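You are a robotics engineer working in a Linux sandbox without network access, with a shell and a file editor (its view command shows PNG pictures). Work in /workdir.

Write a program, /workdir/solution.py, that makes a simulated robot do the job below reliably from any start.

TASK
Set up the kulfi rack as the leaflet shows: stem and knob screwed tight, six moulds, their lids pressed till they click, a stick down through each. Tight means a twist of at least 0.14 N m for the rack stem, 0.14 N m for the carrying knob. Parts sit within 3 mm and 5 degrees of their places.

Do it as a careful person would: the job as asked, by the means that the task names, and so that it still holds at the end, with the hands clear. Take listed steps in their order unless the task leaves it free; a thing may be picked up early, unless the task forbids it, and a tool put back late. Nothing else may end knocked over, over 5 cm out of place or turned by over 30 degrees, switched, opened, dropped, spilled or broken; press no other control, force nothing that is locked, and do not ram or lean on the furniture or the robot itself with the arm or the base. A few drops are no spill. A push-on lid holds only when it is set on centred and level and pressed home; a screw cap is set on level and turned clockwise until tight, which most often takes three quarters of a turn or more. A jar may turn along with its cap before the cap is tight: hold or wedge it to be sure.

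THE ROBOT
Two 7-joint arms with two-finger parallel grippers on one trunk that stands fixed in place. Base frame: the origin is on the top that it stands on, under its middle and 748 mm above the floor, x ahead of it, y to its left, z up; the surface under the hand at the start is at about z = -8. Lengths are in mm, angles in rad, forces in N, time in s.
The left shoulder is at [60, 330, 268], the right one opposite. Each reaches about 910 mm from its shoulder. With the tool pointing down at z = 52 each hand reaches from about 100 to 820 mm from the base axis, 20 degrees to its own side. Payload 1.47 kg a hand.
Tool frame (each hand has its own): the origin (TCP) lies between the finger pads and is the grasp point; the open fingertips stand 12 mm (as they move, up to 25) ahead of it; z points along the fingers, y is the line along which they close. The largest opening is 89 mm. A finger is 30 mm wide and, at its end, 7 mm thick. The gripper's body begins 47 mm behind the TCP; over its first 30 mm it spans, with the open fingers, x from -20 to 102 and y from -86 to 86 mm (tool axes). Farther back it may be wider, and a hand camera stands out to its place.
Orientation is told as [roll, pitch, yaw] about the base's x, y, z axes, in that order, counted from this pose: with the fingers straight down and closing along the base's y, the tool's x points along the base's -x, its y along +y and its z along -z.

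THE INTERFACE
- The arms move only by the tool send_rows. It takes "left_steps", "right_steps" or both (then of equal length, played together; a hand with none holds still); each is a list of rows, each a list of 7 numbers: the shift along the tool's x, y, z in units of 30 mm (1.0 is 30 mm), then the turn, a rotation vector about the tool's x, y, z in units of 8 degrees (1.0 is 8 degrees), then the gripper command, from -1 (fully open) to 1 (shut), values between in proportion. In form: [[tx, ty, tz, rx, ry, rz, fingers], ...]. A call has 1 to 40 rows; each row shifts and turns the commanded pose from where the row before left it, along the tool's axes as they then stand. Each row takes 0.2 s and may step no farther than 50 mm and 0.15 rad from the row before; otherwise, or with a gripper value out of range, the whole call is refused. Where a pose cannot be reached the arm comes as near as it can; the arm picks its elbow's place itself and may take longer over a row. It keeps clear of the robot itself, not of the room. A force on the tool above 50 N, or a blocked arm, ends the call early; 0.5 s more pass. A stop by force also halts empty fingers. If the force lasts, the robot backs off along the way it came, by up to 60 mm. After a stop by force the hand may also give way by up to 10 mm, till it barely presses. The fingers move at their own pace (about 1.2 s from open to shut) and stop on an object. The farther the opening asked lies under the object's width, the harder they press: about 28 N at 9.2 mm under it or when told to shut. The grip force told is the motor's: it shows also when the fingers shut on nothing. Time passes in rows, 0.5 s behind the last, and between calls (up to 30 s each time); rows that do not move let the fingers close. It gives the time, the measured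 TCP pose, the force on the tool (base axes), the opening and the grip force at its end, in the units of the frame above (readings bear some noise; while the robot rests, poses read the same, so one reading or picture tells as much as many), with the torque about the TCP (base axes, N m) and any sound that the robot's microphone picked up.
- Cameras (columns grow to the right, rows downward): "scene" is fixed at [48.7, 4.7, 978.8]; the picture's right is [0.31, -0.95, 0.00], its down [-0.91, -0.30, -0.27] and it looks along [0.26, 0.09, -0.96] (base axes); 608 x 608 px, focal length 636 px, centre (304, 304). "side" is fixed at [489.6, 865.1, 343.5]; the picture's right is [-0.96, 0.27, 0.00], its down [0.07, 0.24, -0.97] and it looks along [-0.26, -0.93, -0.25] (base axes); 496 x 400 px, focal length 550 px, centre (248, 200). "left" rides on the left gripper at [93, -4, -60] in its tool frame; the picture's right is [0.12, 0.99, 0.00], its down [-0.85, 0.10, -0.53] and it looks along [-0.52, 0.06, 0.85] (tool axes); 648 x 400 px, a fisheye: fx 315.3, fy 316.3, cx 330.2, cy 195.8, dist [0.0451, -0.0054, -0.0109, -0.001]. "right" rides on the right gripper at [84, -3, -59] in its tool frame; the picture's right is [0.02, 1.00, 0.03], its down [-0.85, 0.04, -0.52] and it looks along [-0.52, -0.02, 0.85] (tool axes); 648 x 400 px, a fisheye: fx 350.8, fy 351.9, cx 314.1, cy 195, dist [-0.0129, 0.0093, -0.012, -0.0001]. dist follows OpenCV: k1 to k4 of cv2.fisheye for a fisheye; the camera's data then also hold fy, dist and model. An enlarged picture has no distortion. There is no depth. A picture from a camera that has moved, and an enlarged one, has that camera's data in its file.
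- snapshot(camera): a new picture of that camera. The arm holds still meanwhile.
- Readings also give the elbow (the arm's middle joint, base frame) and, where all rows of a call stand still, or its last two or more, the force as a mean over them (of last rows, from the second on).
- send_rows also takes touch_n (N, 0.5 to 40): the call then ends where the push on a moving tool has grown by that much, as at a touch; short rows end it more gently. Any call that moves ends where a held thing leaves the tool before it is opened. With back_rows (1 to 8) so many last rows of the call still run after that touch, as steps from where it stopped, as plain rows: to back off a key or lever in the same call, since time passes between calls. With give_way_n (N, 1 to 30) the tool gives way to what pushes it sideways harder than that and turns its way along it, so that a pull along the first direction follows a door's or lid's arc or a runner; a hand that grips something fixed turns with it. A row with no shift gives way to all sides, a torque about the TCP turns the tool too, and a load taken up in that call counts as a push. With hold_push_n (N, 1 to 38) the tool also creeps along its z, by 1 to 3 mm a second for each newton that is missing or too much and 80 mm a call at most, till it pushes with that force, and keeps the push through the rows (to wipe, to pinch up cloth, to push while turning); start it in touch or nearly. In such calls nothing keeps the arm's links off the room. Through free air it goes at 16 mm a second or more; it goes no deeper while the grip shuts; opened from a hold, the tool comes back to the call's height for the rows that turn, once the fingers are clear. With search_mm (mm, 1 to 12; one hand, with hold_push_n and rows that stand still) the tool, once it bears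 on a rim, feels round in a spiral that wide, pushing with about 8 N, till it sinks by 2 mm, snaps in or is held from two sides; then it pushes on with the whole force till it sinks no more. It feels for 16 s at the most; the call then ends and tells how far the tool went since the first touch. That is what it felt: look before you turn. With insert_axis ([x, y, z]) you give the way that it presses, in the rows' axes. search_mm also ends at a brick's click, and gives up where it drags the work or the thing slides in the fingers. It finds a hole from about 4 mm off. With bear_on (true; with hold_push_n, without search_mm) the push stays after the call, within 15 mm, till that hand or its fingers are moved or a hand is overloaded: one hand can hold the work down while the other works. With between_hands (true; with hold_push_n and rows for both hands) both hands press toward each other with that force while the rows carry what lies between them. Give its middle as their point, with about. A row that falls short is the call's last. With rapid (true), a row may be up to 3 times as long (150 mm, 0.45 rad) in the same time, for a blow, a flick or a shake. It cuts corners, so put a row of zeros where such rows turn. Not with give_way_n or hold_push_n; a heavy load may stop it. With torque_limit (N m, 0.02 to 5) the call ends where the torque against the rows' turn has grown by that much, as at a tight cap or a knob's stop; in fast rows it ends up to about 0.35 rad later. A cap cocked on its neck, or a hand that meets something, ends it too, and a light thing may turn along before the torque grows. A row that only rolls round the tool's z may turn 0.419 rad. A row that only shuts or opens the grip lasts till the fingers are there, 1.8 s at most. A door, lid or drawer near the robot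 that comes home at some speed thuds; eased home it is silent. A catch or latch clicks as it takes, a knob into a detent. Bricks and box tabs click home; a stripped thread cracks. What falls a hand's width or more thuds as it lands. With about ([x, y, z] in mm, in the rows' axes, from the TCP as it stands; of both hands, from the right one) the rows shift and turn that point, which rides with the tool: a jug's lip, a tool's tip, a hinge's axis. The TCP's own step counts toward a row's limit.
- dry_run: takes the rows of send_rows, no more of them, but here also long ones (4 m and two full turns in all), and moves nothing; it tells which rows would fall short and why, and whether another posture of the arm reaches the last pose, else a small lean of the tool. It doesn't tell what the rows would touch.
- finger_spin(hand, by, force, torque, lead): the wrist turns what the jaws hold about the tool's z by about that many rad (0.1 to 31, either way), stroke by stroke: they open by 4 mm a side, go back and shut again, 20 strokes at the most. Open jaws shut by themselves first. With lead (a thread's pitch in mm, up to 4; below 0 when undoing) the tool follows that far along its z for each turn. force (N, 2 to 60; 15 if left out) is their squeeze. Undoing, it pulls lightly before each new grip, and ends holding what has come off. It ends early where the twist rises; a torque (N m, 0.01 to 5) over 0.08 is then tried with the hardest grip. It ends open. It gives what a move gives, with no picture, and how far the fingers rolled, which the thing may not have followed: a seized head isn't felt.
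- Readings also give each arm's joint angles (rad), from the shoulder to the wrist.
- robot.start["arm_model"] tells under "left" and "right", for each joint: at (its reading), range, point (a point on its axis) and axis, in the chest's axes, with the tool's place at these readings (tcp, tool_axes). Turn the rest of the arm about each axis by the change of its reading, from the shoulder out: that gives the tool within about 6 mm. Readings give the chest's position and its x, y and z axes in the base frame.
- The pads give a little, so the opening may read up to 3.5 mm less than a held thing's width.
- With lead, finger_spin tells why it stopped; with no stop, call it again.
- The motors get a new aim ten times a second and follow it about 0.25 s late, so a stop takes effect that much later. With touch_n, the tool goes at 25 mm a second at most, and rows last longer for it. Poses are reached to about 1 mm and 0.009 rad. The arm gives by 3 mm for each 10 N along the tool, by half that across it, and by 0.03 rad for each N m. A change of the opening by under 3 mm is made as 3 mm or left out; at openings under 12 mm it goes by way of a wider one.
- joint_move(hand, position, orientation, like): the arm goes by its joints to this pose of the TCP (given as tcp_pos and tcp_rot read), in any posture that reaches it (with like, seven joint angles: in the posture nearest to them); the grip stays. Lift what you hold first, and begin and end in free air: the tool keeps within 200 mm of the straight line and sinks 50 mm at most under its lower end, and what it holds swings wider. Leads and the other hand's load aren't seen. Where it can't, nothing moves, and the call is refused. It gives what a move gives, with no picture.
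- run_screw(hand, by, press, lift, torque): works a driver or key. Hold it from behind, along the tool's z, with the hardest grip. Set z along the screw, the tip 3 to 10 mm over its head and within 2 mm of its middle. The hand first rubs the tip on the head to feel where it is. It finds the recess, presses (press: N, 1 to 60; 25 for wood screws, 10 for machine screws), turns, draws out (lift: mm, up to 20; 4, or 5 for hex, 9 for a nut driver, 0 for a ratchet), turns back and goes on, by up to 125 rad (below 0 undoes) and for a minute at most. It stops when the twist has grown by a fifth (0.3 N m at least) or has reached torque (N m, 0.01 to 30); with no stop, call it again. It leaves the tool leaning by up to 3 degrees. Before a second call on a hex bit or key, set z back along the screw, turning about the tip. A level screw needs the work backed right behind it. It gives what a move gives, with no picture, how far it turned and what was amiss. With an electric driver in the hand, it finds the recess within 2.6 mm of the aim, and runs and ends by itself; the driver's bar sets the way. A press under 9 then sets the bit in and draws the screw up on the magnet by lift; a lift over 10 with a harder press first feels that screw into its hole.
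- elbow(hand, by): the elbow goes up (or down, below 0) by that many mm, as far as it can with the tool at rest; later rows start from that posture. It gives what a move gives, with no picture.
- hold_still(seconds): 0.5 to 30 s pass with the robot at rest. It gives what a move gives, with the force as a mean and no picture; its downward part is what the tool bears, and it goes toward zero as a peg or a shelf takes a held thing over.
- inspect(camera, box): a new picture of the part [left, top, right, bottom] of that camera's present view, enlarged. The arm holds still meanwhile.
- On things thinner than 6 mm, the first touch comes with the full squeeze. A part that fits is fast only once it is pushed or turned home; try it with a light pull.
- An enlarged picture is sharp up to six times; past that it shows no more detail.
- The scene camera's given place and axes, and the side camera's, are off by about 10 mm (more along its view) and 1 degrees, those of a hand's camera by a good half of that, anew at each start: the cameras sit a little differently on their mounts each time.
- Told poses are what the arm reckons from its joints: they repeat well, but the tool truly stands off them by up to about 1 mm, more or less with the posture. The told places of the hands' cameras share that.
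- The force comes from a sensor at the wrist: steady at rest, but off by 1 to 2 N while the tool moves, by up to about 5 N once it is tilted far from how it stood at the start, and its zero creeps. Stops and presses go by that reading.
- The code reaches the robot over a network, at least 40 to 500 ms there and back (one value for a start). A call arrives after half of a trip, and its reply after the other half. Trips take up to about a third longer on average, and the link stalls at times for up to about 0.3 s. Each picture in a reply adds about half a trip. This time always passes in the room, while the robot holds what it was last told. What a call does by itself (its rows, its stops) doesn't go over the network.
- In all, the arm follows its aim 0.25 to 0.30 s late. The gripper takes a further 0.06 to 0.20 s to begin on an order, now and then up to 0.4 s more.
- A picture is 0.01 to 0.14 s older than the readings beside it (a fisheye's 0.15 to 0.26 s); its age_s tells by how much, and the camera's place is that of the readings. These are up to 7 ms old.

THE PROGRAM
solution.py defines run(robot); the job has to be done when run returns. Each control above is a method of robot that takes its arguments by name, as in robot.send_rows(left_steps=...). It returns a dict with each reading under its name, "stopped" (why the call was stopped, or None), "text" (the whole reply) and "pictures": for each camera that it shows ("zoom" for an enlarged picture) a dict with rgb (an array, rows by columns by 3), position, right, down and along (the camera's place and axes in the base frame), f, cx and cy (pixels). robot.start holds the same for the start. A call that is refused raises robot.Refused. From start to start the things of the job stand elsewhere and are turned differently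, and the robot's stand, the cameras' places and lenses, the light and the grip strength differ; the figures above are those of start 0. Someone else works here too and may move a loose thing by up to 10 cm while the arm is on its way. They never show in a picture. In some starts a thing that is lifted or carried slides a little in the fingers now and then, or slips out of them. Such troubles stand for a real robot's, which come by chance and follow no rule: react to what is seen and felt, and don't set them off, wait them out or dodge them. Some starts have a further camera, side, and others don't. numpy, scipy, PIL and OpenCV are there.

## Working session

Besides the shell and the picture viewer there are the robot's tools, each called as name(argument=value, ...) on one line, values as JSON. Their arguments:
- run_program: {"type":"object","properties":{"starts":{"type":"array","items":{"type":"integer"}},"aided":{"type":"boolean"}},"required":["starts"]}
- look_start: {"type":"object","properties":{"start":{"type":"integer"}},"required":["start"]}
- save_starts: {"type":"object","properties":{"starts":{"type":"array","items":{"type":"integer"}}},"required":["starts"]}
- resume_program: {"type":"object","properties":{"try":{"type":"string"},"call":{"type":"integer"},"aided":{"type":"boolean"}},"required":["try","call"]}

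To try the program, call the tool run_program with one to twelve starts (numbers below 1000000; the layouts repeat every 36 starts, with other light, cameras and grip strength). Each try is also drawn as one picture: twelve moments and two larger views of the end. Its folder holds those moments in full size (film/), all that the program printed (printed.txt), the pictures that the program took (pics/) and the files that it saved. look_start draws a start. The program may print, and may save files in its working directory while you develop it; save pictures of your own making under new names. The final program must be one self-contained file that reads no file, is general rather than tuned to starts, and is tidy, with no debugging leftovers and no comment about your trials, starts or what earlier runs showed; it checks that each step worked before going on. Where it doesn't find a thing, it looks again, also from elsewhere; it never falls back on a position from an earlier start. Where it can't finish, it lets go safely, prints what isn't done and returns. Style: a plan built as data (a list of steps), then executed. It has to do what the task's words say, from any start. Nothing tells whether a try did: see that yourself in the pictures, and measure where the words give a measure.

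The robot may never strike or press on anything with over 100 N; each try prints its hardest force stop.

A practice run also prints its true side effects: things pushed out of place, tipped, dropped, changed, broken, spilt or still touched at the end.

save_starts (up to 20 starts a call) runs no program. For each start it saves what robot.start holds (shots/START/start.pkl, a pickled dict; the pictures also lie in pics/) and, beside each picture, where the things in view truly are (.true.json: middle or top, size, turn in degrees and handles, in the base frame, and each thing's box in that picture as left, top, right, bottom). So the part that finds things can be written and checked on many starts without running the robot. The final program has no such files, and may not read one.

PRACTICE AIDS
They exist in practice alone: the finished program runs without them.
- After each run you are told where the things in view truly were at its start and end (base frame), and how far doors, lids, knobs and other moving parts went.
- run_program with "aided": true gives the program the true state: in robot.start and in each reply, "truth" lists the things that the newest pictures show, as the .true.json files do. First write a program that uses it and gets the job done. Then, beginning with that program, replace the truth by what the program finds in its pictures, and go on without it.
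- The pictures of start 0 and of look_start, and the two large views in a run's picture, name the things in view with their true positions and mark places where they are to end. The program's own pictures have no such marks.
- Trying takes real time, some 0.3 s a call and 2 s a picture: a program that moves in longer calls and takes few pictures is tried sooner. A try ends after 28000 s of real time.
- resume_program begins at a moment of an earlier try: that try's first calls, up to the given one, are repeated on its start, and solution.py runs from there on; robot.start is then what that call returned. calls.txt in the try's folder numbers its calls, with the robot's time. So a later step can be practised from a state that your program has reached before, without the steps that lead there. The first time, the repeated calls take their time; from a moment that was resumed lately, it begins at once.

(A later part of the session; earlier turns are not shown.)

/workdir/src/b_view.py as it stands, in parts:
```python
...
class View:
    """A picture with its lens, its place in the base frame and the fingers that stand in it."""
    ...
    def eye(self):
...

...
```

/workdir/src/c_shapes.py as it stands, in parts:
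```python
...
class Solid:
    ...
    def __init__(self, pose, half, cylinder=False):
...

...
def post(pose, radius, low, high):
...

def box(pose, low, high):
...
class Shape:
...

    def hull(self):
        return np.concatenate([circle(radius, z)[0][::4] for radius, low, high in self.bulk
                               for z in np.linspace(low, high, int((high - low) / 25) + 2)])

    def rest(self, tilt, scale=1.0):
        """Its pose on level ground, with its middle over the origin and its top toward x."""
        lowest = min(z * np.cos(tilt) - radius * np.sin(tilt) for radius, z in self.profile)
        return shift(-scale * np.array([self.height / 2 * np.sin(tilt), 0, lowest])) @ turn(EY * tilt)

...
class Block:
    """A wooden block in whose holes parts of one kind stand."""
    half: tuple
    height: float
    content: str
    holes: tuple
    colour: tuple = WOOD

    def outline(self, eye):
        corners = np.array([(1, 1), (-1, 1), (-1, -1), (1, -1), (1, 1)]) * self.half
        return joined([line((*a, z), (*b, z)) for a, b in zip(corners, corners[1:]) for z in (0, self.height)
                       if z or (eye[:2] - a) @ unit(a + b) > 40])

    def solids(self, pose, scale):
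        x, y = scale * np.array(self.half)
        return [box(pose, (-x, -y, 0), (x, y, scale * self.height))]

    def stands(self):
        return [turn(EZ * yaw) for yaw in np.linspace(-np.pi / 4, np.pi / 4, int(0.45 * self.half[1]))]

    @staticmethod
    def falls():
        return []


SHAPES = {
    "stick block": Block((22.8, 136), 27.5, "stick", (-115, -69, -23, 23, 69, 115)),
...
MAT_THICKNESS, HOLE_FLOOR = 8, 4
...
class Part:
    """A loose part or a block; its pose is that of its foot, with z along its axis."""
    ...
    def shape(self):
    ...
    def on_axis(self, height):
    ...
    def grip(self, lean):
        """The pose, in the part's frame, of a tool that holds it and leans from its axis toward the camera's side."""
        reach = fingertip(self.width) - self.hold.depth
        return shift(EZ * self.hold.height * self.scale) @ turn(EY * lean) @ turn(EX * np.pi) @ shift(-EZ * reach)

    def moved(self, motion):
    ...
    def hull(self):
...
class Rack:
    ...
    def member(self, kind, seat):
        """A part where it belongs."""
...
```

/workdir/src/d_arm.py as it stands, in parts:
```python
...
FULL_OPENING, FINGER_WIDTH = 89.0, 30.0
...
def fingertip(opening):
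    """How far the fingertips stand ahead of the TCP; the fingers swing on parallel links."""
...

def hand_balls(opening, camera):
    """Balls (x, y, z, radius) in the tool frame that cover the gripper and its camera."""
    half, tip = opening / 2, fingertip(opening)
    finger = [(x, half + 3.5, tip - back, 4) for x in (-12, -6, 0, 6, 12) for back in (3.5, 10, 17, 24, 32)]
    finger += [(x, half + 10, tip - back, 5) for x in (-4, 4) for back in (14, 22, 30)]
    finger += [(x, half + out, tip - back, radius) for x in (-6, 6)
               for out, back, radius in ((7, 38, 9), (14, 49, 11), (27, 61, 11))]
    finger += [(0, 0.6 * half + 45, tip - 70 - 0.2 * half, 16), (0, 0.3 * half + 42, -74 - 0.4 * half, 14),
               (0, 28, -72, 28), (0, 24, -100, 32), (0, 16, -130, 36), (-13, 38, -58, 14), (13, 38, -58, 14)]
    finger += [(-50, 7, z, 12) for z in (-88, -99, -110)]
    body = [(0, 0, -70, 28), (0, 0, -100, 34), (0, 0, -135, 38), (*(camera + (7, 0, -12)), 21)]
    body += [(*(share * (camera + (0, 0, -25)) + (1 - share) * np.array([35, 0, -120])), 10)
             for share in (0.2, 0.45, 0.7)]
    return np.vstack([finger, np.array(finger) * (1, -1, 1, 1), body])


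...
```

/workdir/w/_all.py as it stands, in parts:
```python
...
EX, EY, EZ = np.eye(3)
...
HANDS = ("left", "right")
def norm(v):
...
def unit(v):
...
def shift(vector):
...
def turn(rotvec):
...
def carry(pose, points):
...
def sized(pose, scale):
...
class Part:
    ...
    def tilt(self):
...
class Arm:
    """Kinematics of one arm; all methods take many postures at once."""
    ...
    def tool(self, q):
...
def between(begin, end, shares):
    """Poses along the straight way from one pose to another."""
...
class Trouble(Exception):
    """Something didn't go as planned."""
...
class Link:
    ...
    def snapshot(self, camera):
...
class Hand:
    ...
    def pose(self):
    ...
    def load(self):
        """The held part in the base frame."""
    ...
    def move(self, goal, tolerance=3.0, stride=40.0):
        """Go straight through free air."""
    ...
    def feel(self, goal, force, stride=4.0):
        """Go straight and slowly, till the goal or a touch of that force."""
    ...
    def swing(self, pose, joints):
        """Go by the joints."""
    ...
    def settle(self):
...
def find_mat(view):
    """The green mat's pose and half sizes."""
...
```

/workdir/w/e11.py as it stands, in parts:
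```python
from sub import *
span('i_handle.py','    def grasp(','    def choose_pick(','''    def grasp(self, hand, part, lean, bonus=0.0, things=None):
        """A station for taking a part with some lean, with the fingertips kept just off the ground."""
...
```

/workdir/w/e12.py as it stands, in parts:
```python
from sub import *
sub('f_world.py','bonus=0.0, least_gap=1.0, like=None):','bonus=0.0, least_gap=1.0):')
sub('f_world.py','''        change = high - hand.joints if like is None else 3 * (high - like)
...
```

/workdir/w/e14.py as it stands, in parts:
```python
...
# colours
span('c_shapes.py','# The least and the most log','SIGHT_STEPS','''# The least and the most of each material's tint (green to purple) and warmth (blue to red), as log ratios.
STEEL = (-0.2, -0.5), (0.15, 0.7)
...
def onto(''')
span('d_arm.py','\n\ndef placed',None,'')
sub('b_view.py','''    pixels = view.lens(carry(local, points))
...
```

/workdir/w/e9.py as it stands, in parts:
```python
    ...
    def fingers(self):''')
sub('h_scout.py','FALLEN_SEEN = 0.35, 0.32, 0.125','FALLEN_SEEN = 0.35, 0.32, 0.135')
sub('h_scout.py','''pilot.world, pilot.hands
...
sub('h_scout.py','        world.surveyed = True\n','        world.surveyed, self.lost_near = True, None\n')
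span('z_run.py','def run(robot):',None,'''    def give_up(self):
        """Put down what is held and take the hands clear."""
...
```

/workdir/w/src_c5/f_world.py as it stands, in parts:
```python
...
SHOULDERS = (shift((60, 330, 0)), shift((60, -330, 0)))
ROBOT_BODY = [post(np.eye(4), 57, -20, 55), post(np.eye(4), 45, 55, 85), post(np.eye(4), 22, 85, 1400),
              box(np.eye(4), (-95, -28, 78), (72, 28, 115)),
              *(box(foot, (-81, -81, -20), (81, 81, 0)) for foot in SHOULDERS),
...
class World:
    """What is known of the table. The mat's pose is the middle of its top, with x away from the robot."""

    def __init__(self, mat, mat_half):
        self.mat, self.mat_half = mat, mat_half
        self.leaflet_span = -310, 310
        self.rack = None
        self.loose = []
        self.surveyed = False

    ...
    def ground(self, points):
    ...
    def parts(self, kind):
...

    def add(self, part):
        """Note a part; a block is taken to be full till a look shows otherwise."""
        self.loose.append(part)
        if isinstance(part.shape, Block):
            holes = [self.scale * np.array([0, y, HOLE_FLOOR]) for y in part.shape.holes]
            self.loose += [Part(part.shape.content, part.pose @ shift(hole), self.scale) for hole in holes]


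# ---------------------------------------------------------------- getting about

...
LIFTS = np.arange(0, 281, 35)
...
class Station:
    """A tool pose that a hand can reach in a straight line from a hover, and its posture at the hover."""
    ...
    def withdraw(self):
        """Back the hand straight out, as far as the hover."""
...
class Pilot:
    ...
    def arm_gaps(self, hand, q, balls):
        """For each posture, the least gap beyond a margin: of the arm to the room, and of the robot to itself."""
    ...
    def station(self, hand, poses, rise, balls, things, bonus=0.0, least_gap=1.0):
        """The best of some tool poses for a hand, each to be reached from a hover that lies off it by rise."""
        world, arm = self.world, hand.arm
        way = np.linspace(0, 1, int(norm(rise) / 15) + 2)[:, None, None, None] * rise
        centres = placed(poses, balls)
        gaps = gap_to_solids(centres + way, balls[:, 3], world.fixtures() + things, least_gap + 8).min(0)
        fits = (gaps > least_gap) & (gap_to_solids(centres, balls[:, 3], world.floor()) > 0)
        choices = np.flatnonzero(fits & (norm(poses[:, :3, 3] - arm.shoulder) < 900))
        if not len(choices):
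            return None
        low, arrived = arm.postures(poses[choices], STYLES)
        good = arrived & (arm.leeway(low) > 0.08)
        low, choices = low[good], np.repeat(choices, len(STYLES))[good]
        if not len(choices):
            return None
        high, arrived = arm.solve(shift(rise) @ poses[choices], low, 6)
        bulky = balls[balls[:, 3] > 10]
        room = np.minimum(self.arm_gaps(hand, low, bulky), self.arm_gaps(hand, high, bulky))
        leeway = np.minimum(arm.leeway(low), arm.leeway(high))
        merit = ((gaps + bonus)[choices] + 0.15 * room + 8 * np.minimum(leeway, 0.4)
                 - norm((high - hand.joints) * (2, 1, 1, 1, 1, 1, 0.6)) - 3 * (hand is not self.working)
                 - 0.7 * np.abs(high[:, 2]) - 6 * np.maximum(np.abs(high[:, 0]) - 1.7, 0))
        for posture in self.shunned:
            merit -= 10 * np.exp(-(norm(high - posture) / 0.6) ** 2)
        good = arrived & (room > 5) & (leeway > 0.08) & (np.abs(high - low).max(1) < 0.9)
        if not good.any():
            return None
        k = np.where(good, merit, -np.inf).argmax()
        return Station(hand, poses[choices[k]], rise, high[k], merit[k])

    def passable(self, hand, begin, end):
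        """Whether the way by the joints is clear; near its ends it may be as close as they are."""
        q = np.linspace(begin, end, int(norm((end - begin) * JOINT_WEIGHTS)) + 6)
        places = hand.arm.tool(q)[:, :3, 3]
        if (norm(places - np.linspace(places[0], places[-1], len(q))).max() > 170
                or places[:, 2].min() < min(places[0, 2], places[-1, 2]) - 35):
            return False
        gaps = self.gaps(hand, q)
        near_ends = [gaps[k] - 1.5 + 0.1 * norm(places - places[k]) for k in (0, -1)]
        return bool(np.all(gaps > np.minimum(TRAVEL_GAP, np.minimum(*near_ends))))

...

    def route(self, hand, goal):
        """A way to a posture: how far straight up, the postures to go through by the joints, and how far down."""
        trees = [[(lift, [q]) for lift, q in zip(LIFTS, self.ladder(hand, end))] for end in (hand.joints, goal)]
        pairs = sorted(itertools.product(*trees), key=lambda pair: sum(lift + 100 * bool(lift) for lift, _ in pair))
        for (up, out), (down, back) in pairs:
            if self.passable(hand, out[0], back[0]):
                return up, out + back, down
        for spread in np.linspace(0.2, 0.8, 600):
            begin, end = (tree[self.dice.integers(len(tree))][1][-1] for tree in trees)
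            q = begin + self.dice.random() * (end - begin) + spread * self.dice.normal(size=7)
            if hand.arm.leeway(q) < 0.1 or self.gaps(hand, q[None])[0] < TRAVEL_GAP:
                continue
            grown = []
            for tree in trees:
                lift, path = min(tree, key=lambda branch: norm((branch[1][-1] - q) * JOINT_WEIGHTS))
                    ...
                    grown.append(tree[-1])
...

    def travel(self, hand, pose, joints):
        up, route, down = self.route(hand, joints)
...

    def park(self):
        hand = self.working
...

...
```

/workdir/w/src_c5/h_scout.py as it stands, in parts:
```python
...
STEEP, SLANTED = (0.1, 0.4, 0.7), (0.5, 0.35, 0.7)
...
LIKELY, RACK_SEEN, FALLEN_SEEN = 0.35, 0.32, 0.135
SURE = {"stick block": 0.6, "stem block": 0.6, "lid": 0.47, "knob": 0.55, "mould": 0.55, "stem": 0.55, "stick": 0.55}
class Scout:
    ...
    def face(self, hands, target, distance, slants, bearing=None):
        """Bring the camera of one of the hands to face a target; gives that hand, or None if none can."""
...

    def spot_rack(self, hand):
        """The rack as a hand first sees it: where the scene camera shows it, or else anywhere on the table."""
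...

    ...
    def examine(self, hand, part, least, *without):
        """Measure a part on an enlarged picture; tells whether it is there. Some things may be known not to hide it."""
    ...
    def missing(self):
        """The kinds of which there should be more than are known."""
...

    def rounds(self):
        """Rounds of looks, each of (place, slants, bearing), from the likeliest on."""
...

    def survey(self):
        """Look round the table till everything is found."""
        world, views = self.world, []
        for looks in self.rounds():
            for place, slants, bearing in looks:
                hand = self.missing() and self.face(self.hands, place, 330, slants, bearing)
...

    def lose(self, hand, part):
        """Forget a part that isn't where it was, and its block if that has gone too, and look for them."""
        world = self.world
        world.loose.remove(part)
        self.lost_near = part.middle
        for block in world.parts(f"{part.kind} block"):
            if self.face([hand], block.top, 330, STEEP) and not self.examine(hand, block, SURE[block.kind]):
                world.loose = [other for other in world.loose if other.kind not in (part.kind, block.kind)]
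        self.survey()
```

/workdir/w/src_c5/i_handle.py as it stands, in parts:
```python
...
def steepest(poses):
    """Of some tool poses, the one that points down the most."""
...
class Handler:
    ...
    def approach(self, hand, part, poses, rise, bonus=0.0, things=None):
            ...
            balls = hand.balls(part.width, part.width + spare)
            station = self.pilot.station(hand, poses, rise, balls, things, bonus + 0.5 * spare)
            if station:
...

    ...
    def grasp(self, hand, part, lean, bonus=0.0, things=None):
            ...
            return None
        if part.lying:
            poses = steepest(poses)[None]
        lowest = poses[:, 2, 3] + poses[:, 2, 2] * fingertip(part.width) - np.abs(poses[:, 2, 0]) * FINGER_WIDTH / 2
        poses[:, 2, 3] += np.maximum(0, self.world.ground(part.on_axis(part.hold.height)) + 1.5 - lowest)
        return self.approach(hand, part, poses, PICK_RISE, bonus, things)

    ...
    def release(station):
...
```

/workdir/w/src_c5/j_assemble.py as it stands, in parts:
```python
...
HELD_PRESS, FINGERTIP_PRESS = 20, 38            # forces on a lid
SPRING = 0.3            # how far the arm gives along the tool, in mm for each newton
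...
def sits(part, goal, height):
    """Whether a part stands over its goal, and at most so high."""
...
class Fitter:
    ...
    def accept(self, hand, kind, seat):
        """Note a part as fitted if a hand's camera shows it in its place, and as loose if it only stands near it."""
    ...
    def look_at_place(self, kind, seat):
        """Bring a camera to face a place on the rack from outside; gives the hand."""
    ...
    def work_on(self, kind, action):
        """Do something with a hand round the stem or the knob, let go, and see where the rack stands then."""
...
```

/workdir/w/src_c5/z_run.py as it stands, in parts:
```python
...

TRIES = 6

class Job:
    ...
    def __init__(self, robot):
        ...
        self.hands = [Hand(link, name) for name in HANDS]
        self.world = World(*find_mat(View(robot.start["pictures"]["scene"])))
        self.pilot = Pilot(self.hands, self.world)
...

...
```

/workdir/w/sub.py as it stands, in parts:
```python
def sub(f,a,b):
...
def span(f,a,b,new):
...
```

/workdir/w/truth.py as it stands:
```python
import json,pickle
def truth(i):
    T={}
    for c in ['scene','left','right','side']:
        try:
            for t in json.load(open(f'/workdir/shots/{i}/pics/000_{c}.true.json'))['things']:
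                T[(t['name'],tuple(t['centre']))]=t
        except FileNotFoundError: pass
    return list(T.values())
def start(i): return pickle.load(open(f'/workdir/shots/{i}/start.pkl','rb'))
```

```bash
cd /workdir; cat src/j_assemble.py; cat w/dev.py w/sub.py
```

```text
# ---------------------------------------------------------------- assembling

@dataclass(frozen=True)
class Joint:
    """How a part goes onto the rack; heights are those of the part over its place."""
    host: str       # the part that it goes onto, unless that is the rack itself
    entry: float    # where it may first touch
    rest: float     # it is in once it stands lower than this


JOINTS = {"stem": Joint(None, 14, 7), "knob": Joint("stem", 12, 9.5), "mould": Joint(None, 38, 2.5),
          "lid": Joint("mould", 7, 4.5), "stick": Joint("lid", 87, 3.5)}
SIGHTING_GAP = 28       # from a held part to its host while both are measured
THREAD_PITCH = 1.0
SNUG, TIGHT, TIGHT_ENOUGH = 0.07, 0.25, 0.19    # twists in N m
HELD_PRESS, FINGERTIP_PRESS = 20, 38            # forces on a lid
SPRING = 0.3            # how far the arm gives along the tool, in mm for each newton


def twisted(reply):
    """Whether a call ended at its torque limit."""
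    if reply["stopped"] and "torque" not in reply["stopped"]:
        raise Trouble(reply["stopped"])
    return bool(reply["stopped"])


def sits(part, goal, height):
    """Whether a part stands over its goal, and at most so high."""
    offset = (part.middle - goal.middle) @ goal.pose[:3, :3]
    return (norm(offset[:2]) < 4 and offset[2] < height * goal.scale
            and angle_between(part.pose[:3, 2], goal.pose[:3, 2]) < 0.06 + 0.01 * height)


def rolls(angle, stride, push=0.0):
    """Steps that advance along the tool by push and then roll about it."""
    count = max(1, int(np.ceil(abs(angle) / stride)))
    return [(0, 0, push, 0, 0, 0)] + [(0, 0, 0, 0, 0, angle / count)] * count


class Fitter:
    """Puts parts onto the rack and makes them fast."""

    def __init__(self, handler):
        self.handler, self.scout, self.pilot, self.world = handler, handler.scout, handler.pilot, handler.world
        self.clicked = set()

    def delivery(self, kind, seat, hand, grip):
        """A station at which a hand with some grip brings a part to its place."""
        goal = self.world.rack.member(kind, seat)
        rise = goal.pose[:3, 2] * (JOINTS[kind].entry * goal.scale + SIGHTING_GAP + 25)
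        return self.handler.approach(hand, goal, goal.pose @ SPINS @ grip, rise)

    def fetch(self, kind, seat):
        """Have a part of a kind in a grip with which it can be brought to its place; gives the hand."""
        world, handler, delivery = self.world, self.handler, partial(self.delivery, kind, seat)
        hand = handler.holder()
        if hand and (hand.held.kind, hand.held.taken_at) == (kind, 0) and delivery(hand, inverse(hand.held.pose)):
            return hand
        handler.unload()
        for _ in range(4):
            parts = sorted(world.parts(kind), key=lambda part: (part.tilt > 1, norm(part.middle - world.rack.top)))
            if not parts:
                raise Trouble(f"no {kind} was found")
            station = self.pilot.go(partial(handler.choose_pick, parts, delivery))
            if station:
                print("  pick", station.hand.name, station.pose[:3, 3], "lean %.2f" % angle_between(station.pose[:3, 2], -station.part.pose[:3, 2]), "open %.0f" % station.opening)  # DEV
                handler.pick(station)
                return station.hand
            handler.set_aside(parts)
        raise Trouble(f"no grip on a {kind} leads to its place")

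    def sight(self, hand, seat):
        """Measure the held part and what it goes onto in one picture; gives the part as it is to stand."""
        rack, kind = self.world.rack, hand.held.kind
        goal = rack.member(kind, seat)
        host = JOINTS[kind].host and rack.member(JOINTS[kind].host, seat)
        view = hand.look(np.vstack([edge_points(part, hand.eye) for part in (hand.load, host) if part]), 8)
        share, seen = measure_held(view, hand.load, hand.pose)
        dev_note("held", part=(kind, hand.load.pose), seen=seen.pose, share=share)  # DEV
        print("   held foot", (inverse(hand.pose) @ seen.pose - hand.held.pose)[:3, 3], "turn %.1f" % np.degrees(angle_between(seen.pose[:3, 2], hand.load.pose[:3, 2])), "share %.2f" % share)  # DEV
        if share > LIKELY:
            hand.held = seen.moved(inverse(hand.pose))
        if not host:
            return goal
        motion, share = match(view, host, shift(host.top), (2, 2, 0.5, 0.003, 0.003, 0.003), 3, hand.load.solids())
        dev_note("host", part=(host.kind, host.pose), seen=motion @ host.pose, share=share)  # DEV
        print("   host", host.moved(motion).top - host.top, "share %.2f" % share)  # DEV
        return goal.moved(motion) if share > LIKELY else goal

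    def insert(self, station, seat):
        """From the hover, lower the held part into its place till it rests there."""
        hand, joint, axis = station.hand, JOINTS[station.part.kind], unit(station.rise)
        entry = joint.entry * self.world.scale

        def over(goal, height):
            return shift(axis * height) @ onto(hand.load.pose, goal.pose) @ hand.pose

        hand.move(over(self.world.rack.member(station.part.kind, seat), entry + SIGHTING_GAP))
        hand.settle()
        goal = self.sight(hand, seat)
        hand.move(over(goal, entry + 8), tolerance=1.2, stride=10)
        for _ in range(2):
            hand.feel(over(goal, -3), TOUCH)
            self.handler.check_grip(hand)
            height = axis @ (hand.load.pose - goal.pose)[:3, 3]
            print("   rests at %.1f" % height, hand.reading("ft_force"))  # DEV
            if height < joint.rest * self.world.scale:
                return
        station.withdraw()
        raise Trouble(f"the {goal.kind} stuck {height:.0f} mm over its place")

    def press(self, station, seat, force, clicks):
        """Push a lid down with up to a force, and note it if more clicks have been heard than before."""
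        hand = station.hand
        hand.feel(shift(-(SPRING * force + 5) * unit(station.rise)) @ hand.pose, force, stride=1)
        if hand.link.clicks > clicks:
            self.clicked.add(seat)

    def accept(self, hand, kind, seat):
        """Note a part as fitted if a hand's camera shows it in its place, and as loose if it only stands near it."""
        rack = self.world.rack
        goal, seen = rack.member(kind, seat), rack.member(kind, seat)
        if self.scout.examine(hand, seen, SURE[kind] - 0.1):
            if sits(seen, goal, JOINTS[kind].rest):
                rack.fitted.append((kind, seat))
            else:
                self.world.add(seen)
        return (kind, seat) in rack.fitted

    def look_at_place(self, kind, seat):
        """Bring a camera to face a place on the rack from outside; gives the hand."""
        goal = self.world.rack.member(kind, seat)
        hand = self.scout.face(self.handler.hands, goal.top, 220, SLANTED, rotvec(goal.pose)[2])
        if hand is None:
            raise NoWay(f"the place of the {kind} can't be seen")
        return hand

    def set_on(self, kind, seat=None):
        """Bring a part to its place on the rack; a lid is pressed while it is still held."""
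        scout, handler = self.scout, self.handler
        if kind in scout.missing() and not handler.holder():
            if self.accept(self.look_at_place(kind, seat), kind, seat):
                return
            if scout.lost_near is not None or not self.world.parts(kind):
                scout.survey()
        hand = self.fetch(kind, seat)
        station = handler.reach(partial(self.delivery, kind, seat, hand, inverse(hand.held.pose)), "its place")
        hand.settle()
        handler.check_grip(hand)
        if not scout.track_rack(hand):
            scout.regain_rack(hand)
            station = handler.reach(partial(self.delivery, kind, seat, hand, inverse(hand.held.pose)), "its place")
        if norm(self.world.rack.member(kind, seat).top - station.part.top) > 4:
            raise Trouble("the rack has been moved")
        clicks = hand.link.clicks
        self.insert(station, seat)
        if kind == "lid":
            self.press(station, seat, HELD_PRESS, clicks)
        handler.release(station)
        hand.settle()
        if not self.accept(hand, kind, seat):
            scout.lost_near = station.part.middle
            raise Trouble(f"the {kind} isn't seen in its place")

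    def roll_range(self, hand):
        """How far back and forth a hand can roll where it is."""
        angles = np.arange(-62, 63) * 0.1
        q = hand.joints + np.outer(angles, np.eye(7)[6] * hand.arm.side)
        balls = hand.balls(hand.width)
        solids = self.world.fixtures() + self.world.things(self.world.rack)
        free = ((q[:, 6] > hand.arm.low[6] + 0.25) & (q[:, 6] < hand.arm.high[6] - 0.25)
                & (gap_to_solids(placed(hand.arm.tool(q), balls), balls[:, 3], solids) > 10)
                & (self.pilot.arm_gaps(hand, q, balls) > 5))
        return angles[~free & (angles < 0)].max() + 0.1, angles[~free & (angles > 0)].min() - 0.1

    def take_by(self, kind):
        """Bring a hand down round the stem or the knob on the rack, along its axis; gives the station."""
        world, handler = self.world, self.handler
        part = world.rack.member(kind, None)
        poses, rise = part.pose @ SPINS @ part.grip(0), 70 * part.pose[:3, 2]
        station = handler.reach(lambda: best(handler.approach(hand, part, poses, rise, things=world.things(world.rack))
                                             for hand in handler.hands), f"the {kind}")
        hand = station.hand
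        hand.grip(station.opening)
        hand.settle()
        seen = replace(part)
        if not self.scout.examine(hand, seen, LIKELY, world.rack):
            self.scout.regain_rack(hand)
            raise Trouble(f"the {kind} isn't where it was")
        height = part.hold.height
        handler.descend(station, shift(seen.on_axis(height) - part.on_axis(height)) @ station.pose)
        return station

    def wind(self, station):
        """Turn what stands between the fingers clockwise, stroke by stroke, till it is tight."""
        hand, snug, pushes = station.hand, False, itertools.cycle((12, 18, 8))
        for _ in range(24):
            hand.send(rolls(max(self.roll_range(hand)[0], -0.8 if snug else -np.inf), 0.41, -0.7))
            room, zero = self.roll_range(hand)[1], hand.twist
            hand.grip(0)
            if not hand.spans(station.part):
                raise Trouble(f"the fingers missed the {station.part.kind}")
            if snug:
                push = SPRING * next(pushes)
                if twisted(hand.send(rolls(min(room, 0.5), 0.04, push), torque_limit=TIGHT)):
                    return
                print("   slow twist %.2f" % (hand.twist - zero), hand.reading("ft_force"))  # DEV
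                if hand.twist - zero > TIGHT_ENOUGH:
                    return
                snug = hand.twist - zero > SNUG
                hand.send(rolls(0, 1, 0.7 - push))
            else:
                push = 0.7 + THREAD_PITCH * room / (2 * np.pi)
                snug = twisted(hand.send(rolls(room, 0.41, push), torque_limit=SNUG))
                print("   stroke %.1f z %.1f twist %.2f" % (room, hand.pose[2, 3], hand.twist - zero), hand.reading("ft_force"))  # DEV
            hand.grip(station.part.width + 10)
        raise Trouble(f"the {station.part.kind} doesn't come tight")

    def work_on(self, kind, action):
        """Do something with a hand round the stem or the knob, let go, and see where the rack stands then."""
        station = self.take_by(kind)
        try:
            action(station)
        finally:
            self.handler.release(station)
            station.hand.settle()
            if not self.scout.track_rack(station.hand):
                self.scout.regain_rack(station.hand)

    def screw_tight(self, kind):
        """Screw a part on, and see that it has gone all the way down."""
        self.work_on(kind, self.wind)
        rack, hand = self.world.rack, self.pilot.working
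        seen = rack.member(kind, None)
        if not (self.scout.examine(hand, seen, LIKELY, rack) and sits(seen, rack.member(kind, None), 2.5)):
            raise Trouble(f"the {kind} isn't seen to be down")

    def carry_rack(self, place, station):
        hand, rack = station.hand, self.world.rack
        hand.grip(0)
        grip = inverse(rack.pose) @ hand.pose
        above, there = (onto(rack.pose, shift((*spot[:2], place[2]))) @ hand.pose for spot in (rack.pose[:3, 3], place))
        try:
            hand.move(shift(10 * EZ) @ above, stride=4)
            hand.move(shift(10 * EZ) @ there, stride=12)
            hand.feel(shift(-4 * EZ) @ there, TOUCH + 3, stride=2)
        finally:
            rack.pose = hand.pose @ inverse(grip)

    def steady(self):
        """Carry the rack by its knob farther onto the mat, if it would tip over the mat's edge under a push."""
        world = self.world
        self.handler.unload()
        for _ in range(3):
            if world.footing() > -6:
                return
            place, in_way = world.room_for_rack()
            print("  steady", world.footing(), place - world.rack.pose[:3, 3], [part.kind for part in in_way])  # DEV
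            for part in in_way:
                self.handler.set_aside([part], [post(shift(place), PLATE_RADIUS * world.scale, 0, 50)])
            self.work_on("knob", partial(self.carry_rack, place))
        raise Trouble("the rack still overhangs the mat's edge")

    def press_home(self, seat):
        """Press a lid with the fingertips if it hasn't clicked yet."""
        if seat in self.clicked:
            return
        lid, opening = self.world.rack.member("lid", seat), 14
        height = lid.shape.height * lid.scale + fingertip(opening) + 8
        poses = lid.pose @ SPINS @ shift(EZ * height) @ turn(EX * np.pi)
        station = self.handler.reach(lambda: best(
            self.pilot.station(hand, poses, 60 * lid.pose[:3, 2], hand.balls(opening), self.world.things())
            for hand in self.handler.hands), "the lid")
        hand, clicks = station.hand, station.hand.link.clicks
        hand.grip(opening)
        try:
            hand.move(station.pose)
            hand.feel(shift(-12 * lid.pose[:3, 2]) @ station.pose, TOUCH)
            self.press(station, seat, FINGERTIP_PRESS, clicks)
        finally:
            station.withdraw()
        if seat not in self.clicked:
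            raise Trouble("the lid didn't click")
import glob,pickle,sys
from mont import mont
from truth import truth,start
exec(compile(''.join(open(f).read() for f in sorted(glob.glob('/workdir/src/*.py'))),'/workdir/w/_all.py','exec'))
open('/workdir/w/_all.py','w').write(''.join(open(f).read() for f in sorted(glob.glob('/workdir/src/*.py'))))
np.set_printoptions(suppress=True,precision=2,linewidth=170)
def canvas(v,g=1): return (255*(v.rgb[...,::-1]/255)**g).astype(np.uint8).copy()
def dots(im,px,c=(0,0,255),r=0):
    for p in np.clip(np.atleast_2d(px),-99,9999): cv2.circle(im,(int(round(p[0])),int(round(p[1]))),r,c,-1 if r<3 else 1)
    return im
import json
def loadpic(f):
    p=json.load(open(f[:-4]+'.json')); p['rgb']=cv2.imread(f)[...,::-1].copy(); return p
def loadrun(name):
    """pictures of a run with the readings before them; states"""
    d=glob.glob('/workdir/runs/%s'%name)[0]; log,states=pickle.load(open(d+'/log.pkl','rb'))
    files=[f for f in sorted(glob.glob(d+'/pics/*.png'),key=lambda f:int(f.split('/')[-1].split('_')[0])) if not f.split('/')[-1].startswith('000')]
    out=[]; last=None
    for n,(name,k,o) in enumerate(log):
        if isinstance(o,str): continue
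        if 'left_tcp_pos' in o: last=o
        if name in('snapshot','inspect'):
            out.append(dict(call=n+1,camera=k['camera'],zoom=name=='inspect',file=files[len(out)] if len(out)<len(files) else None,meta=list(o['pictures'].values())[0],readings=last,truth=o.get('truth'),notes=o.get('notes',[])))
    return out,states,log
class FH:
    def __init__(s,r,name): s.link=type('L',(),dict(readings=r)); s.name=name
    reading=Hand.reading; pose=Hand.pose; width=Hand.width; fingers=Hand.fingers
def toview(p,st):
    pic=dict(p['meta'],rgb=cv2.imread(p['file'])[...,::-1].copy())
    if p['camera'] not in HANDS: return View(pic)
    return View(pic,st['hands'][HANDS.index(p['camera'])]['correction'],FH(p['readings'],p['camera']).fingers())
def draw(im,v,outline,pose,c=(0,0,255)):
    pts,_=outline(carry(inverse(pose),v.eye)); return dots(im,v.project(carry(pose,pts)),c)
NAMES={'mould':'kulfi mould','lid':'mould lid','knob':'carrying knob','stem':'rack stem','stick':'bamboo stick','stem block':'rack stem','stick block':'bamboo stick'}
def mkworld(st):
    w=World(st['mat'].copy(),st['half']); w.rack=Rack(*st['rack']); w.surveyed=True; w.leaflet_span=st.get('span',(-230,230)); w.loose=[Part(k,p,w.scale) for k,p in st['loose']]; return w
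def dev_note(*a,**k): pass
def dev_state(*a,**k): pass
def state_before(S,call):
    return ([s for s in S if s['call']<=call and s['rack']] or [S[-1]])[-1]
def noted(run,tag):
    P,S,L=loadrun(run); ref=np.cumsum([isinstance(l[2],str) for l in L])
    for p in P:
        p['n']=p['call']-ref[p['call']-1]
        for t,k in p['notes']:
            if t==tag: yield p,k,dict(state_before(S,p['n']),hands=S[-1]['hands'])
def drawmet(v,thing,solids=(),im=None,txt=''):
    im=canvas(v) if im is None else im; local=inverse(v.pose)@sized(thing.pose,thing.scale); P,T=in_sight(v,thing,solids)(inverse(local)[:3,3])
    if len(P):
        px,n=trace(v,local,P,T); s=v.shows(px); px,n=px[s],n[s]; pm=v.focal[0]/norm(carry(local,P[s].mean(0)))
        o,w=nearest_edges(v,px,n,max(2,0.6*pm)); met=(w>0)&(np.abs(o)<max(0.8,0.35*pm)); dots(im,px[met],(0,255,255),1); dots(im,px[~met],(255,0,0),1)
    cv2.putText(im,txt,(5,20),0,0.6,(0,0,255),2); return im
def sub(f,a,b):
    f='/workdir/src/'+f; s=open(f).read(); assert s.count(a)==1,(f,s.count(a),a); open(f,'w').write(s.replace(a,b))
def span(f,a,b,new):
    f='/workdir/src/'+f; s=open(f).read(); i=s.index(a); j=s.index(b,i) if b else len(s); open(f,'w').write(s[:i]+new+s[j:])
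```

```bash
cd /workdir/w; ls ../runs | tr '\n' ' '; cat > t36.py <<'E'
from dev import *
import os
rows=[]
for d in sorted(glob.glob('/workdir/runs/020*')):
    if not os.path.isdir(d): continue
    log,states=pickle.load(open(d+'/log.pkl','rb'))
    n=int(d.split('start')[-1]); st=start(n%36)
    arms={h:Arm(st,h) for h in HANDS}; last=None
    for name,k,o in log:
        if name=='joint_move' and last is not None:
            h=k['hand']; q0=np.array(last[h+'_joint angles']); q1=np.array(k['like']) if isinstance(o,str) else np.array(o[h+'_joint angles'])
            T=arms[h].tool(np.linspace(q0,q1,40)); tilt=np.arccos(np.clip(-T[:,2,2],-1,1))
            B=between(T[0],T[-1],np.linspace(0,1,40))
            dz=np.arccos(np.clip(np.sum(B[:,:3,2]*T[:,:3,2],1),-1,1)).max()
            Z=unit(np.linspace(T[0,:3,2],T[-1,:3,2],40)); dl=np.arccos(np.clip(np.sum(Z*T[:,:3,2],1),-1,1)).max()
            rows.append((isinstance(o,str),tilt.max()-max(tilt[0],tilt[-1]),dz,dl,last[h+'_finger_force'],n))
        if not isinstance(o,str) and 'left_tcp_pos' in o: last=o
R=np.array(rows); ok=R[R[:,0]==0]; print(len(ok))
for hold in (0,1):
    o=ok[(ok[:,4]>5)==hold]; print(hold,len(o),np.percentile(o[:,1:4],[50,90,99,100],axis=0))
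print(R[R[:,0]==1])
E
OMP_NUM_THREADS=1 python t36.py
```

```text
003_start0 004_start12 005_start12 006_start30 007_start30 008_start0 009_start0 010_start0 011_start0 012_start0 013_start0 014_start0 016_start0 016_start18 016_start26 016_start7 017_start11 017_start15 017_start18 017_start21 017_start23 017_start26 017_start27 017_start30 017_start32 017_start33 017_start4 017_start7 018_start23 019_start0 019_start1 019_start11 019_start15 019_start18 019_start2 019_start26 019_start3 019_start30 019_start32 019_start4 019_start7 020_start40 020_start43 020_start47 020_start48 020_start50 020_start59 020_start62 020_start63 020_start66 020_start68 020_start87 020_start90 1446
0 1071 [[0.   0.03 0.02]
 [0.01 0.17 0.15]
 [0.12 0.38 0.31]
 [1.47 1.75 1.74]]
1 375 [[0.   0.03 0.02]
 [0.01 0.16 0.1 ]
 [0.09 0.44 0.41]
 [0.12 0.7  0.67]]
[[ 1.    0.    0.09  0.07  0.   47.  ]
 [ 1.    0.    0.02  0.03  0.   48.  ]
 [ 1.    0.36  0.36  0.52 27.2  48.  ]
 [ 1.    0.41  0.42  0.6  28.   48.  ]
 [ 1.    0.41  0.49  0.58 27.4  48.  ]
 [ 1.    0.39  0.4   0.46 27.4  48.  ]
 [ 1.    0.39  0.4   0.46 27.4  48.  ]
 [ 1.    0.39  0.39  0.54 26.9  48.  ]
 [ 1.    0.38  0.4   0.54 26.9  48.  ]
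 [ 1.    0.41  0.49  0.58 26.9  48.  ]
 [ 1.    0.36  0.79  0.63 26.8  48.  ]
 [ 1.    0.36  0.36  0.43 26.8  48.  ]
 [ 1.    0.35  0.36  0.5  27.1  48.  ]
 [ 1.    0.33  0.36  0.49 27.1  48.  ]
 [ 1.    0.37  0.47  0.55 27.1  48.  ]
 [ 1.    0.36  0.79  0.63 27.1  48.  ]
 [ 1.    0.36  0.36  0.43 27.1  48.  ]
 [ 1.    0.35  0.36  0.5  27.8  48.  ]
 [ 1.    0.33  0.36  0.49 27.8  48.  ]
 [ 1.    0.37  0.47  0.55 27.8  48.  ]
 [ 1.    0.35  0.79  0.63 27.8  48.  ]
 [ 1.    0.36  0.36  0.43 27.8  48.  ]
 [ 1.    0.35  0.36  0.5  27.4  48.  ]
 [ 1.    0.33  0.36  0.49 27.4  48.  ]
 [ 1.    0.37  0.47  0.55 27.4  48.  ]
 [ 1.    0.35  0.79  0.63 27.4  48.  ]
 [ 1.    0.36  0.36  0.43 27.4  48.  ]
 [ 1.    0.35  0.36  0.5  27.2  48.  ]
 [ 1.    0.33  0.36  0.49 27.2  48.  ]
 [ 1.    0.37  0.47  0.55 27.2  48.  ]
 [ 1.    0.35  0.79  0.63 27.2  48.  ]
 [ 1.    0.36  0.36  0.43 27.2  48.  ]
 [ 1.    0.    0.26  0.26 25.9  50.  ]
 [ 1.    0.02  0.19  0.18 25.9  50.  ]
 [ 1.    0.    0.02  0.    0.1  59.  ]
 [ 1.    0.    0.22  0.04  0.1  59.  ]
 [ 1.    0.    0.    0.05  0.1  63.  ]
 [ 1.    0.    0.09  0.05  0.1  63.  ]
 [ 1.    0.    0.15  0.07  0.1  63.  ]
 [ 1.    0.04  0.22  0.16  0.1  63.  ]
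 [ 1.    0.    0.09  0.01  0.2  63.  ]
 [ 1.    0.    0.09  0.01  0.   63.  ]
 [ 1.    0.    0.02  0.02  0.   63.  ]
 [ 1.    0.    0.04  0.04  0.2  63.  ]
 [ 1.    0.    0.19  0.01  0.2  63.  ]
 [ 1.    0.07  0.09  0.1   0.2  63.  ]
 [ 1.    0.    0.09  0.01  0.1  63.  ]
 [ 1.    0.    0.    0.07  0.1  63.  ]
 [ 1.    0.    0.09  0.05  0.   63.  ]
 [ 1.    0.    0.15  0.07  0.   63.  ]
 [ 1.    0.01  0.19  0.13  0.   63.  ]
 [ 1.    0.    0.09  0.01  0.   63.  ]
 [ 1.    0.    0.01  0.01  0.   66.  ]
 [ 1.    0.    0.16  0.09  0.1  66.  ]]
```

```bash
cd /workdir/w; cat > e17.py <<'E'
from sub import *
# fingertips above a floor
sub('d_arm.py','''def hand_balls(opening, camera):''','''def kept_above(pose, opening, floor):
    """A tool pose moved till the fingertips stay above a height: across the pads as far as they allow, then up."""
    lack = max(0, floor - pose[2, 3] - pose[2, 2] * fingertip(opening) + abs(pose[2, 0]) * FINGER_WIDTH / 2)
    across = np.clip(lack / pose[2, 0], -11, 11) if abs(pose[2, 0]) > 0.3 else 0.0
    return shift(EZ * (lack - across * pose[2, 0])) @ pose @ shift(EX * across)


def hand_balls(opening, camera):''')
sub('c_shapes.py','''        return shift(EZ * self.hold.height * self.scale) @ turn(EY * lean) @ turn(EX * np.pi) @ shift(-EZ * reach)
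''','''        pose = shift(EZ * self.hold.height * self.scale) @ turn(EY * lean) @ turn(EX * np.pi) @ shift(-EZ * reach)
        return kept_above(pose, self.width, 4.5) if np.cos(lean) > 0 else pose
''')
sub('i_handle.py','''        if part.lying:
            poses = steepest(poses)[None]
        lowest = poses[:, 2, 3] + poses[:, 2, 2] * fingertip(part.width) - np.abs(poses[:, 2, 0]) * FINGER_WIDTH / 2
        poses[:, 2, 3] += np.maximum(0, self.world.ground(part.on_axis(part.hold.height)) + 1.5 - lowest)
''','''        floor = self.world.ground(part.on_axis(part.hold.height)) + 1.5
        poses = np.array([kept_above(pose, part.width, floor) for pose in ([steepest(poses)] if part.lying else poses)])
''')
sub('i_handle.py','''things, bonus + 0.5 * spare)''','''things, bonus + 0.5 * spare, -1 if hand.held else 1)''')
# pilot
sub('f_world.py','''ROBOT_BODY = [post(np.eye(4), 57, -20, 55), post(np.eye(4), 45, 55, 85), post(np.eye(4), 22, 85, 1400),
              box(np.eye(4), (-95, -28, 78), (72, 28, 115)),''','''ROBOT_BODY = [*(post(np.eye(4), *piece) for piece in ((57, -20, 55), (45, 55, 85), (22, 85, 130), (44, 130, 1400))),
              box(np.eye(4), (-95, -28, 78), (72, 28, 115)),''')
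sub('f_world.py','''        if not good.any():
            return None
        k = np.where(good, merit, -np.inf).argmax()
        return Station(hand, poses[choices[k]], rise, high[k], merit[k])
''','''        return next((Station(hand, poses[choices[k]], rise, high[k], merit[k]) for k in np.argsort(-merit)
                     if good[k] and self.arm_gaps(hand, np.array([low[k], high[k]]), balls).min() > 0), None)
''')
sub('f_world.py','''        places = hand.arm.tool(q)[:, :3, 3]
        if (norm(places - np.linspace(places[0], places[-1], len(q))).max() > 170
                or places[:, 2].min() < min(places[0, 2], places[-1, 2]) - 35):
''','''        poses = hand.arm.tool(q)
        places, tilts = poses[:, :3, 3], np.arccos(-0.999 * poses[:, 2, 2])
        if (norm(places - np.linspace(places[0], places[-1], len(q))).max() > 170
                or places[:, 2].min() < min(places[0, 2], places[-1, 2]) - 35
                or hand.held and tilts.max() > max(tilts[0], tilts[-1]) + 0.2):
''')
sub('f_world.py','''    def route(self, hand, goal):
        """A way to a posture: how far straight up, the postures to go through by the joints, and how far down."""
        trees = [[(lift, [q]) for lift, q in zip(LIFTS, self.ladder(hand, end))] for end in (hand.joints, goal)]
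''','''    def route(self, hand, *ladders):
        """A way from one ladder's foot to another's: how far up, the postures to go through, and how far down."""
        trees = [[(lift, [q]) for lift, q in zip(LIFTS, ladder)] for ladder in ladders]
''')
span('f_world.py','    def travel(self','    def park(self','''    def swing(self, hand, pose, joints, splits=2):
        """Go by the joints; a move that is refused as a whole is tried in halves."""
        try:
            hand.swing(pose, joints)
        except NoWay:
            if not splits:
                raise
            halfway = (hand.joints + joints) / 2
            self.swing(hand, hand.arm.tool(halfway), halfway, splits - 1)
            self.swing(hand, pose, joints, splits - 1)

    def travel(self, hand, pose, joints):
        ladder = self.ladder(hand, joints)
        up, route, down = self.route(hand, self.ladder(hand, hand.joints), ladder)
        try:
            if up:
                hand.move(shift(EZ * up) @ hand.pose)
        except NoWay:
            _, route, down = self.route(hand, [hand.joints], ladder)
        for stop in route[1:-1]:
            self.swing(hand, hand.arm.tool(stop), stop)
        self.swing(hand, shift(EZ * down) @ pose, route[-1])
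        if down:
            hand.move(pose)

''')
# lids
sub('j_assemble.py','HELD_PRESS, FINGERTIP_PRESS = 20, 38','HELD_PRESS, FINGERTIP_PRESS = 26, 38')
span('j_assemble.py','    def press(self, station','    def accept(self','''    @staticmethod
    def press(station, force):
        """Push on from a touch, with up to a force."""
        station.hand.feel(shift(-(SPRING * force + 7) * unit(station.rise)) @ station.hand.pose, force, stride=1)

''')
sub('j_assemble.py','''            self.press(station, seat, HELD_PRESS, clicks)
        handler.release(station)
        hand.settle()
''','''            self.press(station, HELD_PRESS)
        handler.release(station)
        hand.settle()
        if kind == "lid" and hand.link.clicks > clicks:
            self.clicked.add(seat)
''')
sub('j_assemble.py','''            self.press(station, seat, FINGERTIP_PRESS, clicks)
        finally:
            station.withdraw()
        if seat not in self.clicked:
            raise Trouble("the lid didn't click")
''','''            self.press(station, FINGERTIP_PRESS)
        finally:
            station.withdraw()
        if hand.link.clicks == clicks and not self.is_down(self.look_at_place("lid", seat), "lid", seat, 1):
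            raise Trouble("the lid didn't click")
''')
sub('j_assemble.py','''    def screw_tight(self, kind):
        """Screw a part on, and see that it has gone all the way down."""
        self.work_on(kind, self.wind)
        rack, hand = self.world.rack, self.pilot.working
        seen = rack.member(kind, None)
        if not (self.scout.examine(hand, seen, LIKELY, rack) and sits(seen, rack.member(kind, None), 2.5)):
''','''    def is_down(self, hand, kind, seat, height):
        """Whether a hand's camera shows a fitted part at most so high over its place."""
        rack = self.world.rack
        seen = rack.member(kind, seat)
        return self.scout.examine(hand, seen, LIKELY, rack) and sits(seen, rack.member(kind, seat), height)

    def screw_tight(self, kind):
        self.work_on(kind, self.wind)
        if not self.is_down(self.pilot.working, kind, None, 2.5):
''')
# blocks
sub('c_shapes.py','''    def hull(self):
        return carry(sized(self.pose, self.scale), self.shape.hull())
''','''    def hull(self):
        return carry(sized(self.pose, self.scale), self.shape.hull())

    def contents(self):
        """The parts that stand in it, if it is a full block."""
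        return [Part(self.shape.content, self.pose @ shift(self.scale * np.array([0, y, HOLE_FLOOR])), self.scale)
                for y in (self.shape.holes if isinstance(self.shape, Block) else ())]
''')
span('f_world.py','    def add(self, part):','\n\n# ---','''    def add(self, part):
        """Note a part; at first, a block is taken to be full till a look shows otherwise."""
        self.loose += [part] if self.surveyed else [part, *part.contents()]

    def standing_at(self, places):
        """The loose parts that stand where some others would."""
        return [part for part in self.loose if any(norm((part.pose - place.pose)[:3, 3]) < 8 and part.kind == place.kind
                                                   for place in places)]
''')
sub('f_world.py','''    def __init__(self, mat, mat_half):
        self.mat, self.mat_half = mat, mat_half
''','''    def __init__(self):
        self.mat = self.mat_half = None
''')
sub('z_run.py','''World(*find_mat(View(robot.start["pictures"]["scene"])))''','World()')
sub('z_run.py','''        return [
''','''        return [
            ("find the mat", scout.spot_mat),
''')
sub('z_run.py','TRIES = 6','TRIES = 8')
sub('h_scout.py','''    def spot_rack(self, hand):''','''    def spot_mat(self):
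        self.world.mat, self.world.mat_half = find_mat(View(self.link.snapshot("scene")))

    def spot_rack(self, hand):''')
span('h_scout.py','    def lose(self',None,'''    def lose(self, hand, part):
        """Forget a part that isn't where it was, and its block's load if that has moved too, and look for them."""
        world, gone = self.world, [part]
        for block in world.parts(f"{part.kind} block"):
            load, top = world.standing_at(block.contents()), block.top
            if part in load and self.face([hand], top, 330, STEEP):
                there = self.examine(hand, block, LIKELY)
                gone += [] if there else [block]
                gone += [] if there and norm((block.top - top)[:2]) < 2.5 else load
        world.loose = [other for other in world.loose if other not in gone]
        self.lost_near = part.middle
        self.survey()
''')
sub('h_scout.py','''    def rounds(self):''','''    def restock(self, block):
        """Look for missing parts in the holes of a block."""
        for part in block.contents():
            if part.kind in self.missing() and not self.world.standing_at([part]):
                hand = self.face(self.hands, part.middle, 240, (0.7, 0.5, 0.35), np.pi)
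                if hand and self.examine(hand, part, SURE[part.kind]):
                    self.world.add(part)

    def rounds(self):''')
sub('h_scout.py','''        world, views = self.world, []
        for looks in self.rounds():
            for place''','''        world, views, searched = self.world, [], []
        for looks in self.rounds():
            for place''')
E
python e17.py; grep -n "def survey" -A22 ../src/h_scout.py
```

```text
161:    def survey(self):
162-        """Look round the table till everything is found."""
163-        world, views, searched = self.world, [], []
164-        for looks in self.rounds():
165-            for place, slants, bearing in looks:
166-                hand = self.missing() and self.face(self.hands, place, 330, slants, bearing)
167-                if self.missing(): print("survey", place, bearing, hand and hand.name, self.missing())  # DEV
168-                if hand:
169-                    views.append(self.scan(hand, place))
170-            if not world.surveyed and len(views) <= len(NEAR_PLACES):
171-                world.mat, world.mat_half = fit_mat(world, views)
172-                world.leaflet_span = fit_leaflet(world, views)
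173-            self.gather_fallen(views, [place for place, _, _ in looks])
174-            if not self.missing():
175-                break
176-        world.surveyed, self.lost_near = True, None
177-
178-    def lose(self, hand, part):
179-        """Forget a part that isn't where it was, and its block's load if that has moved too, and look for them."""
180-        world, gone = self.world, [part]
181-        for block in world.parts(f"{part.kind} block"):
182-            load, top = world.standing_at(block.contents()), block.top
183-            if part in load and self.face([hand], top, 330, STEEP):
```

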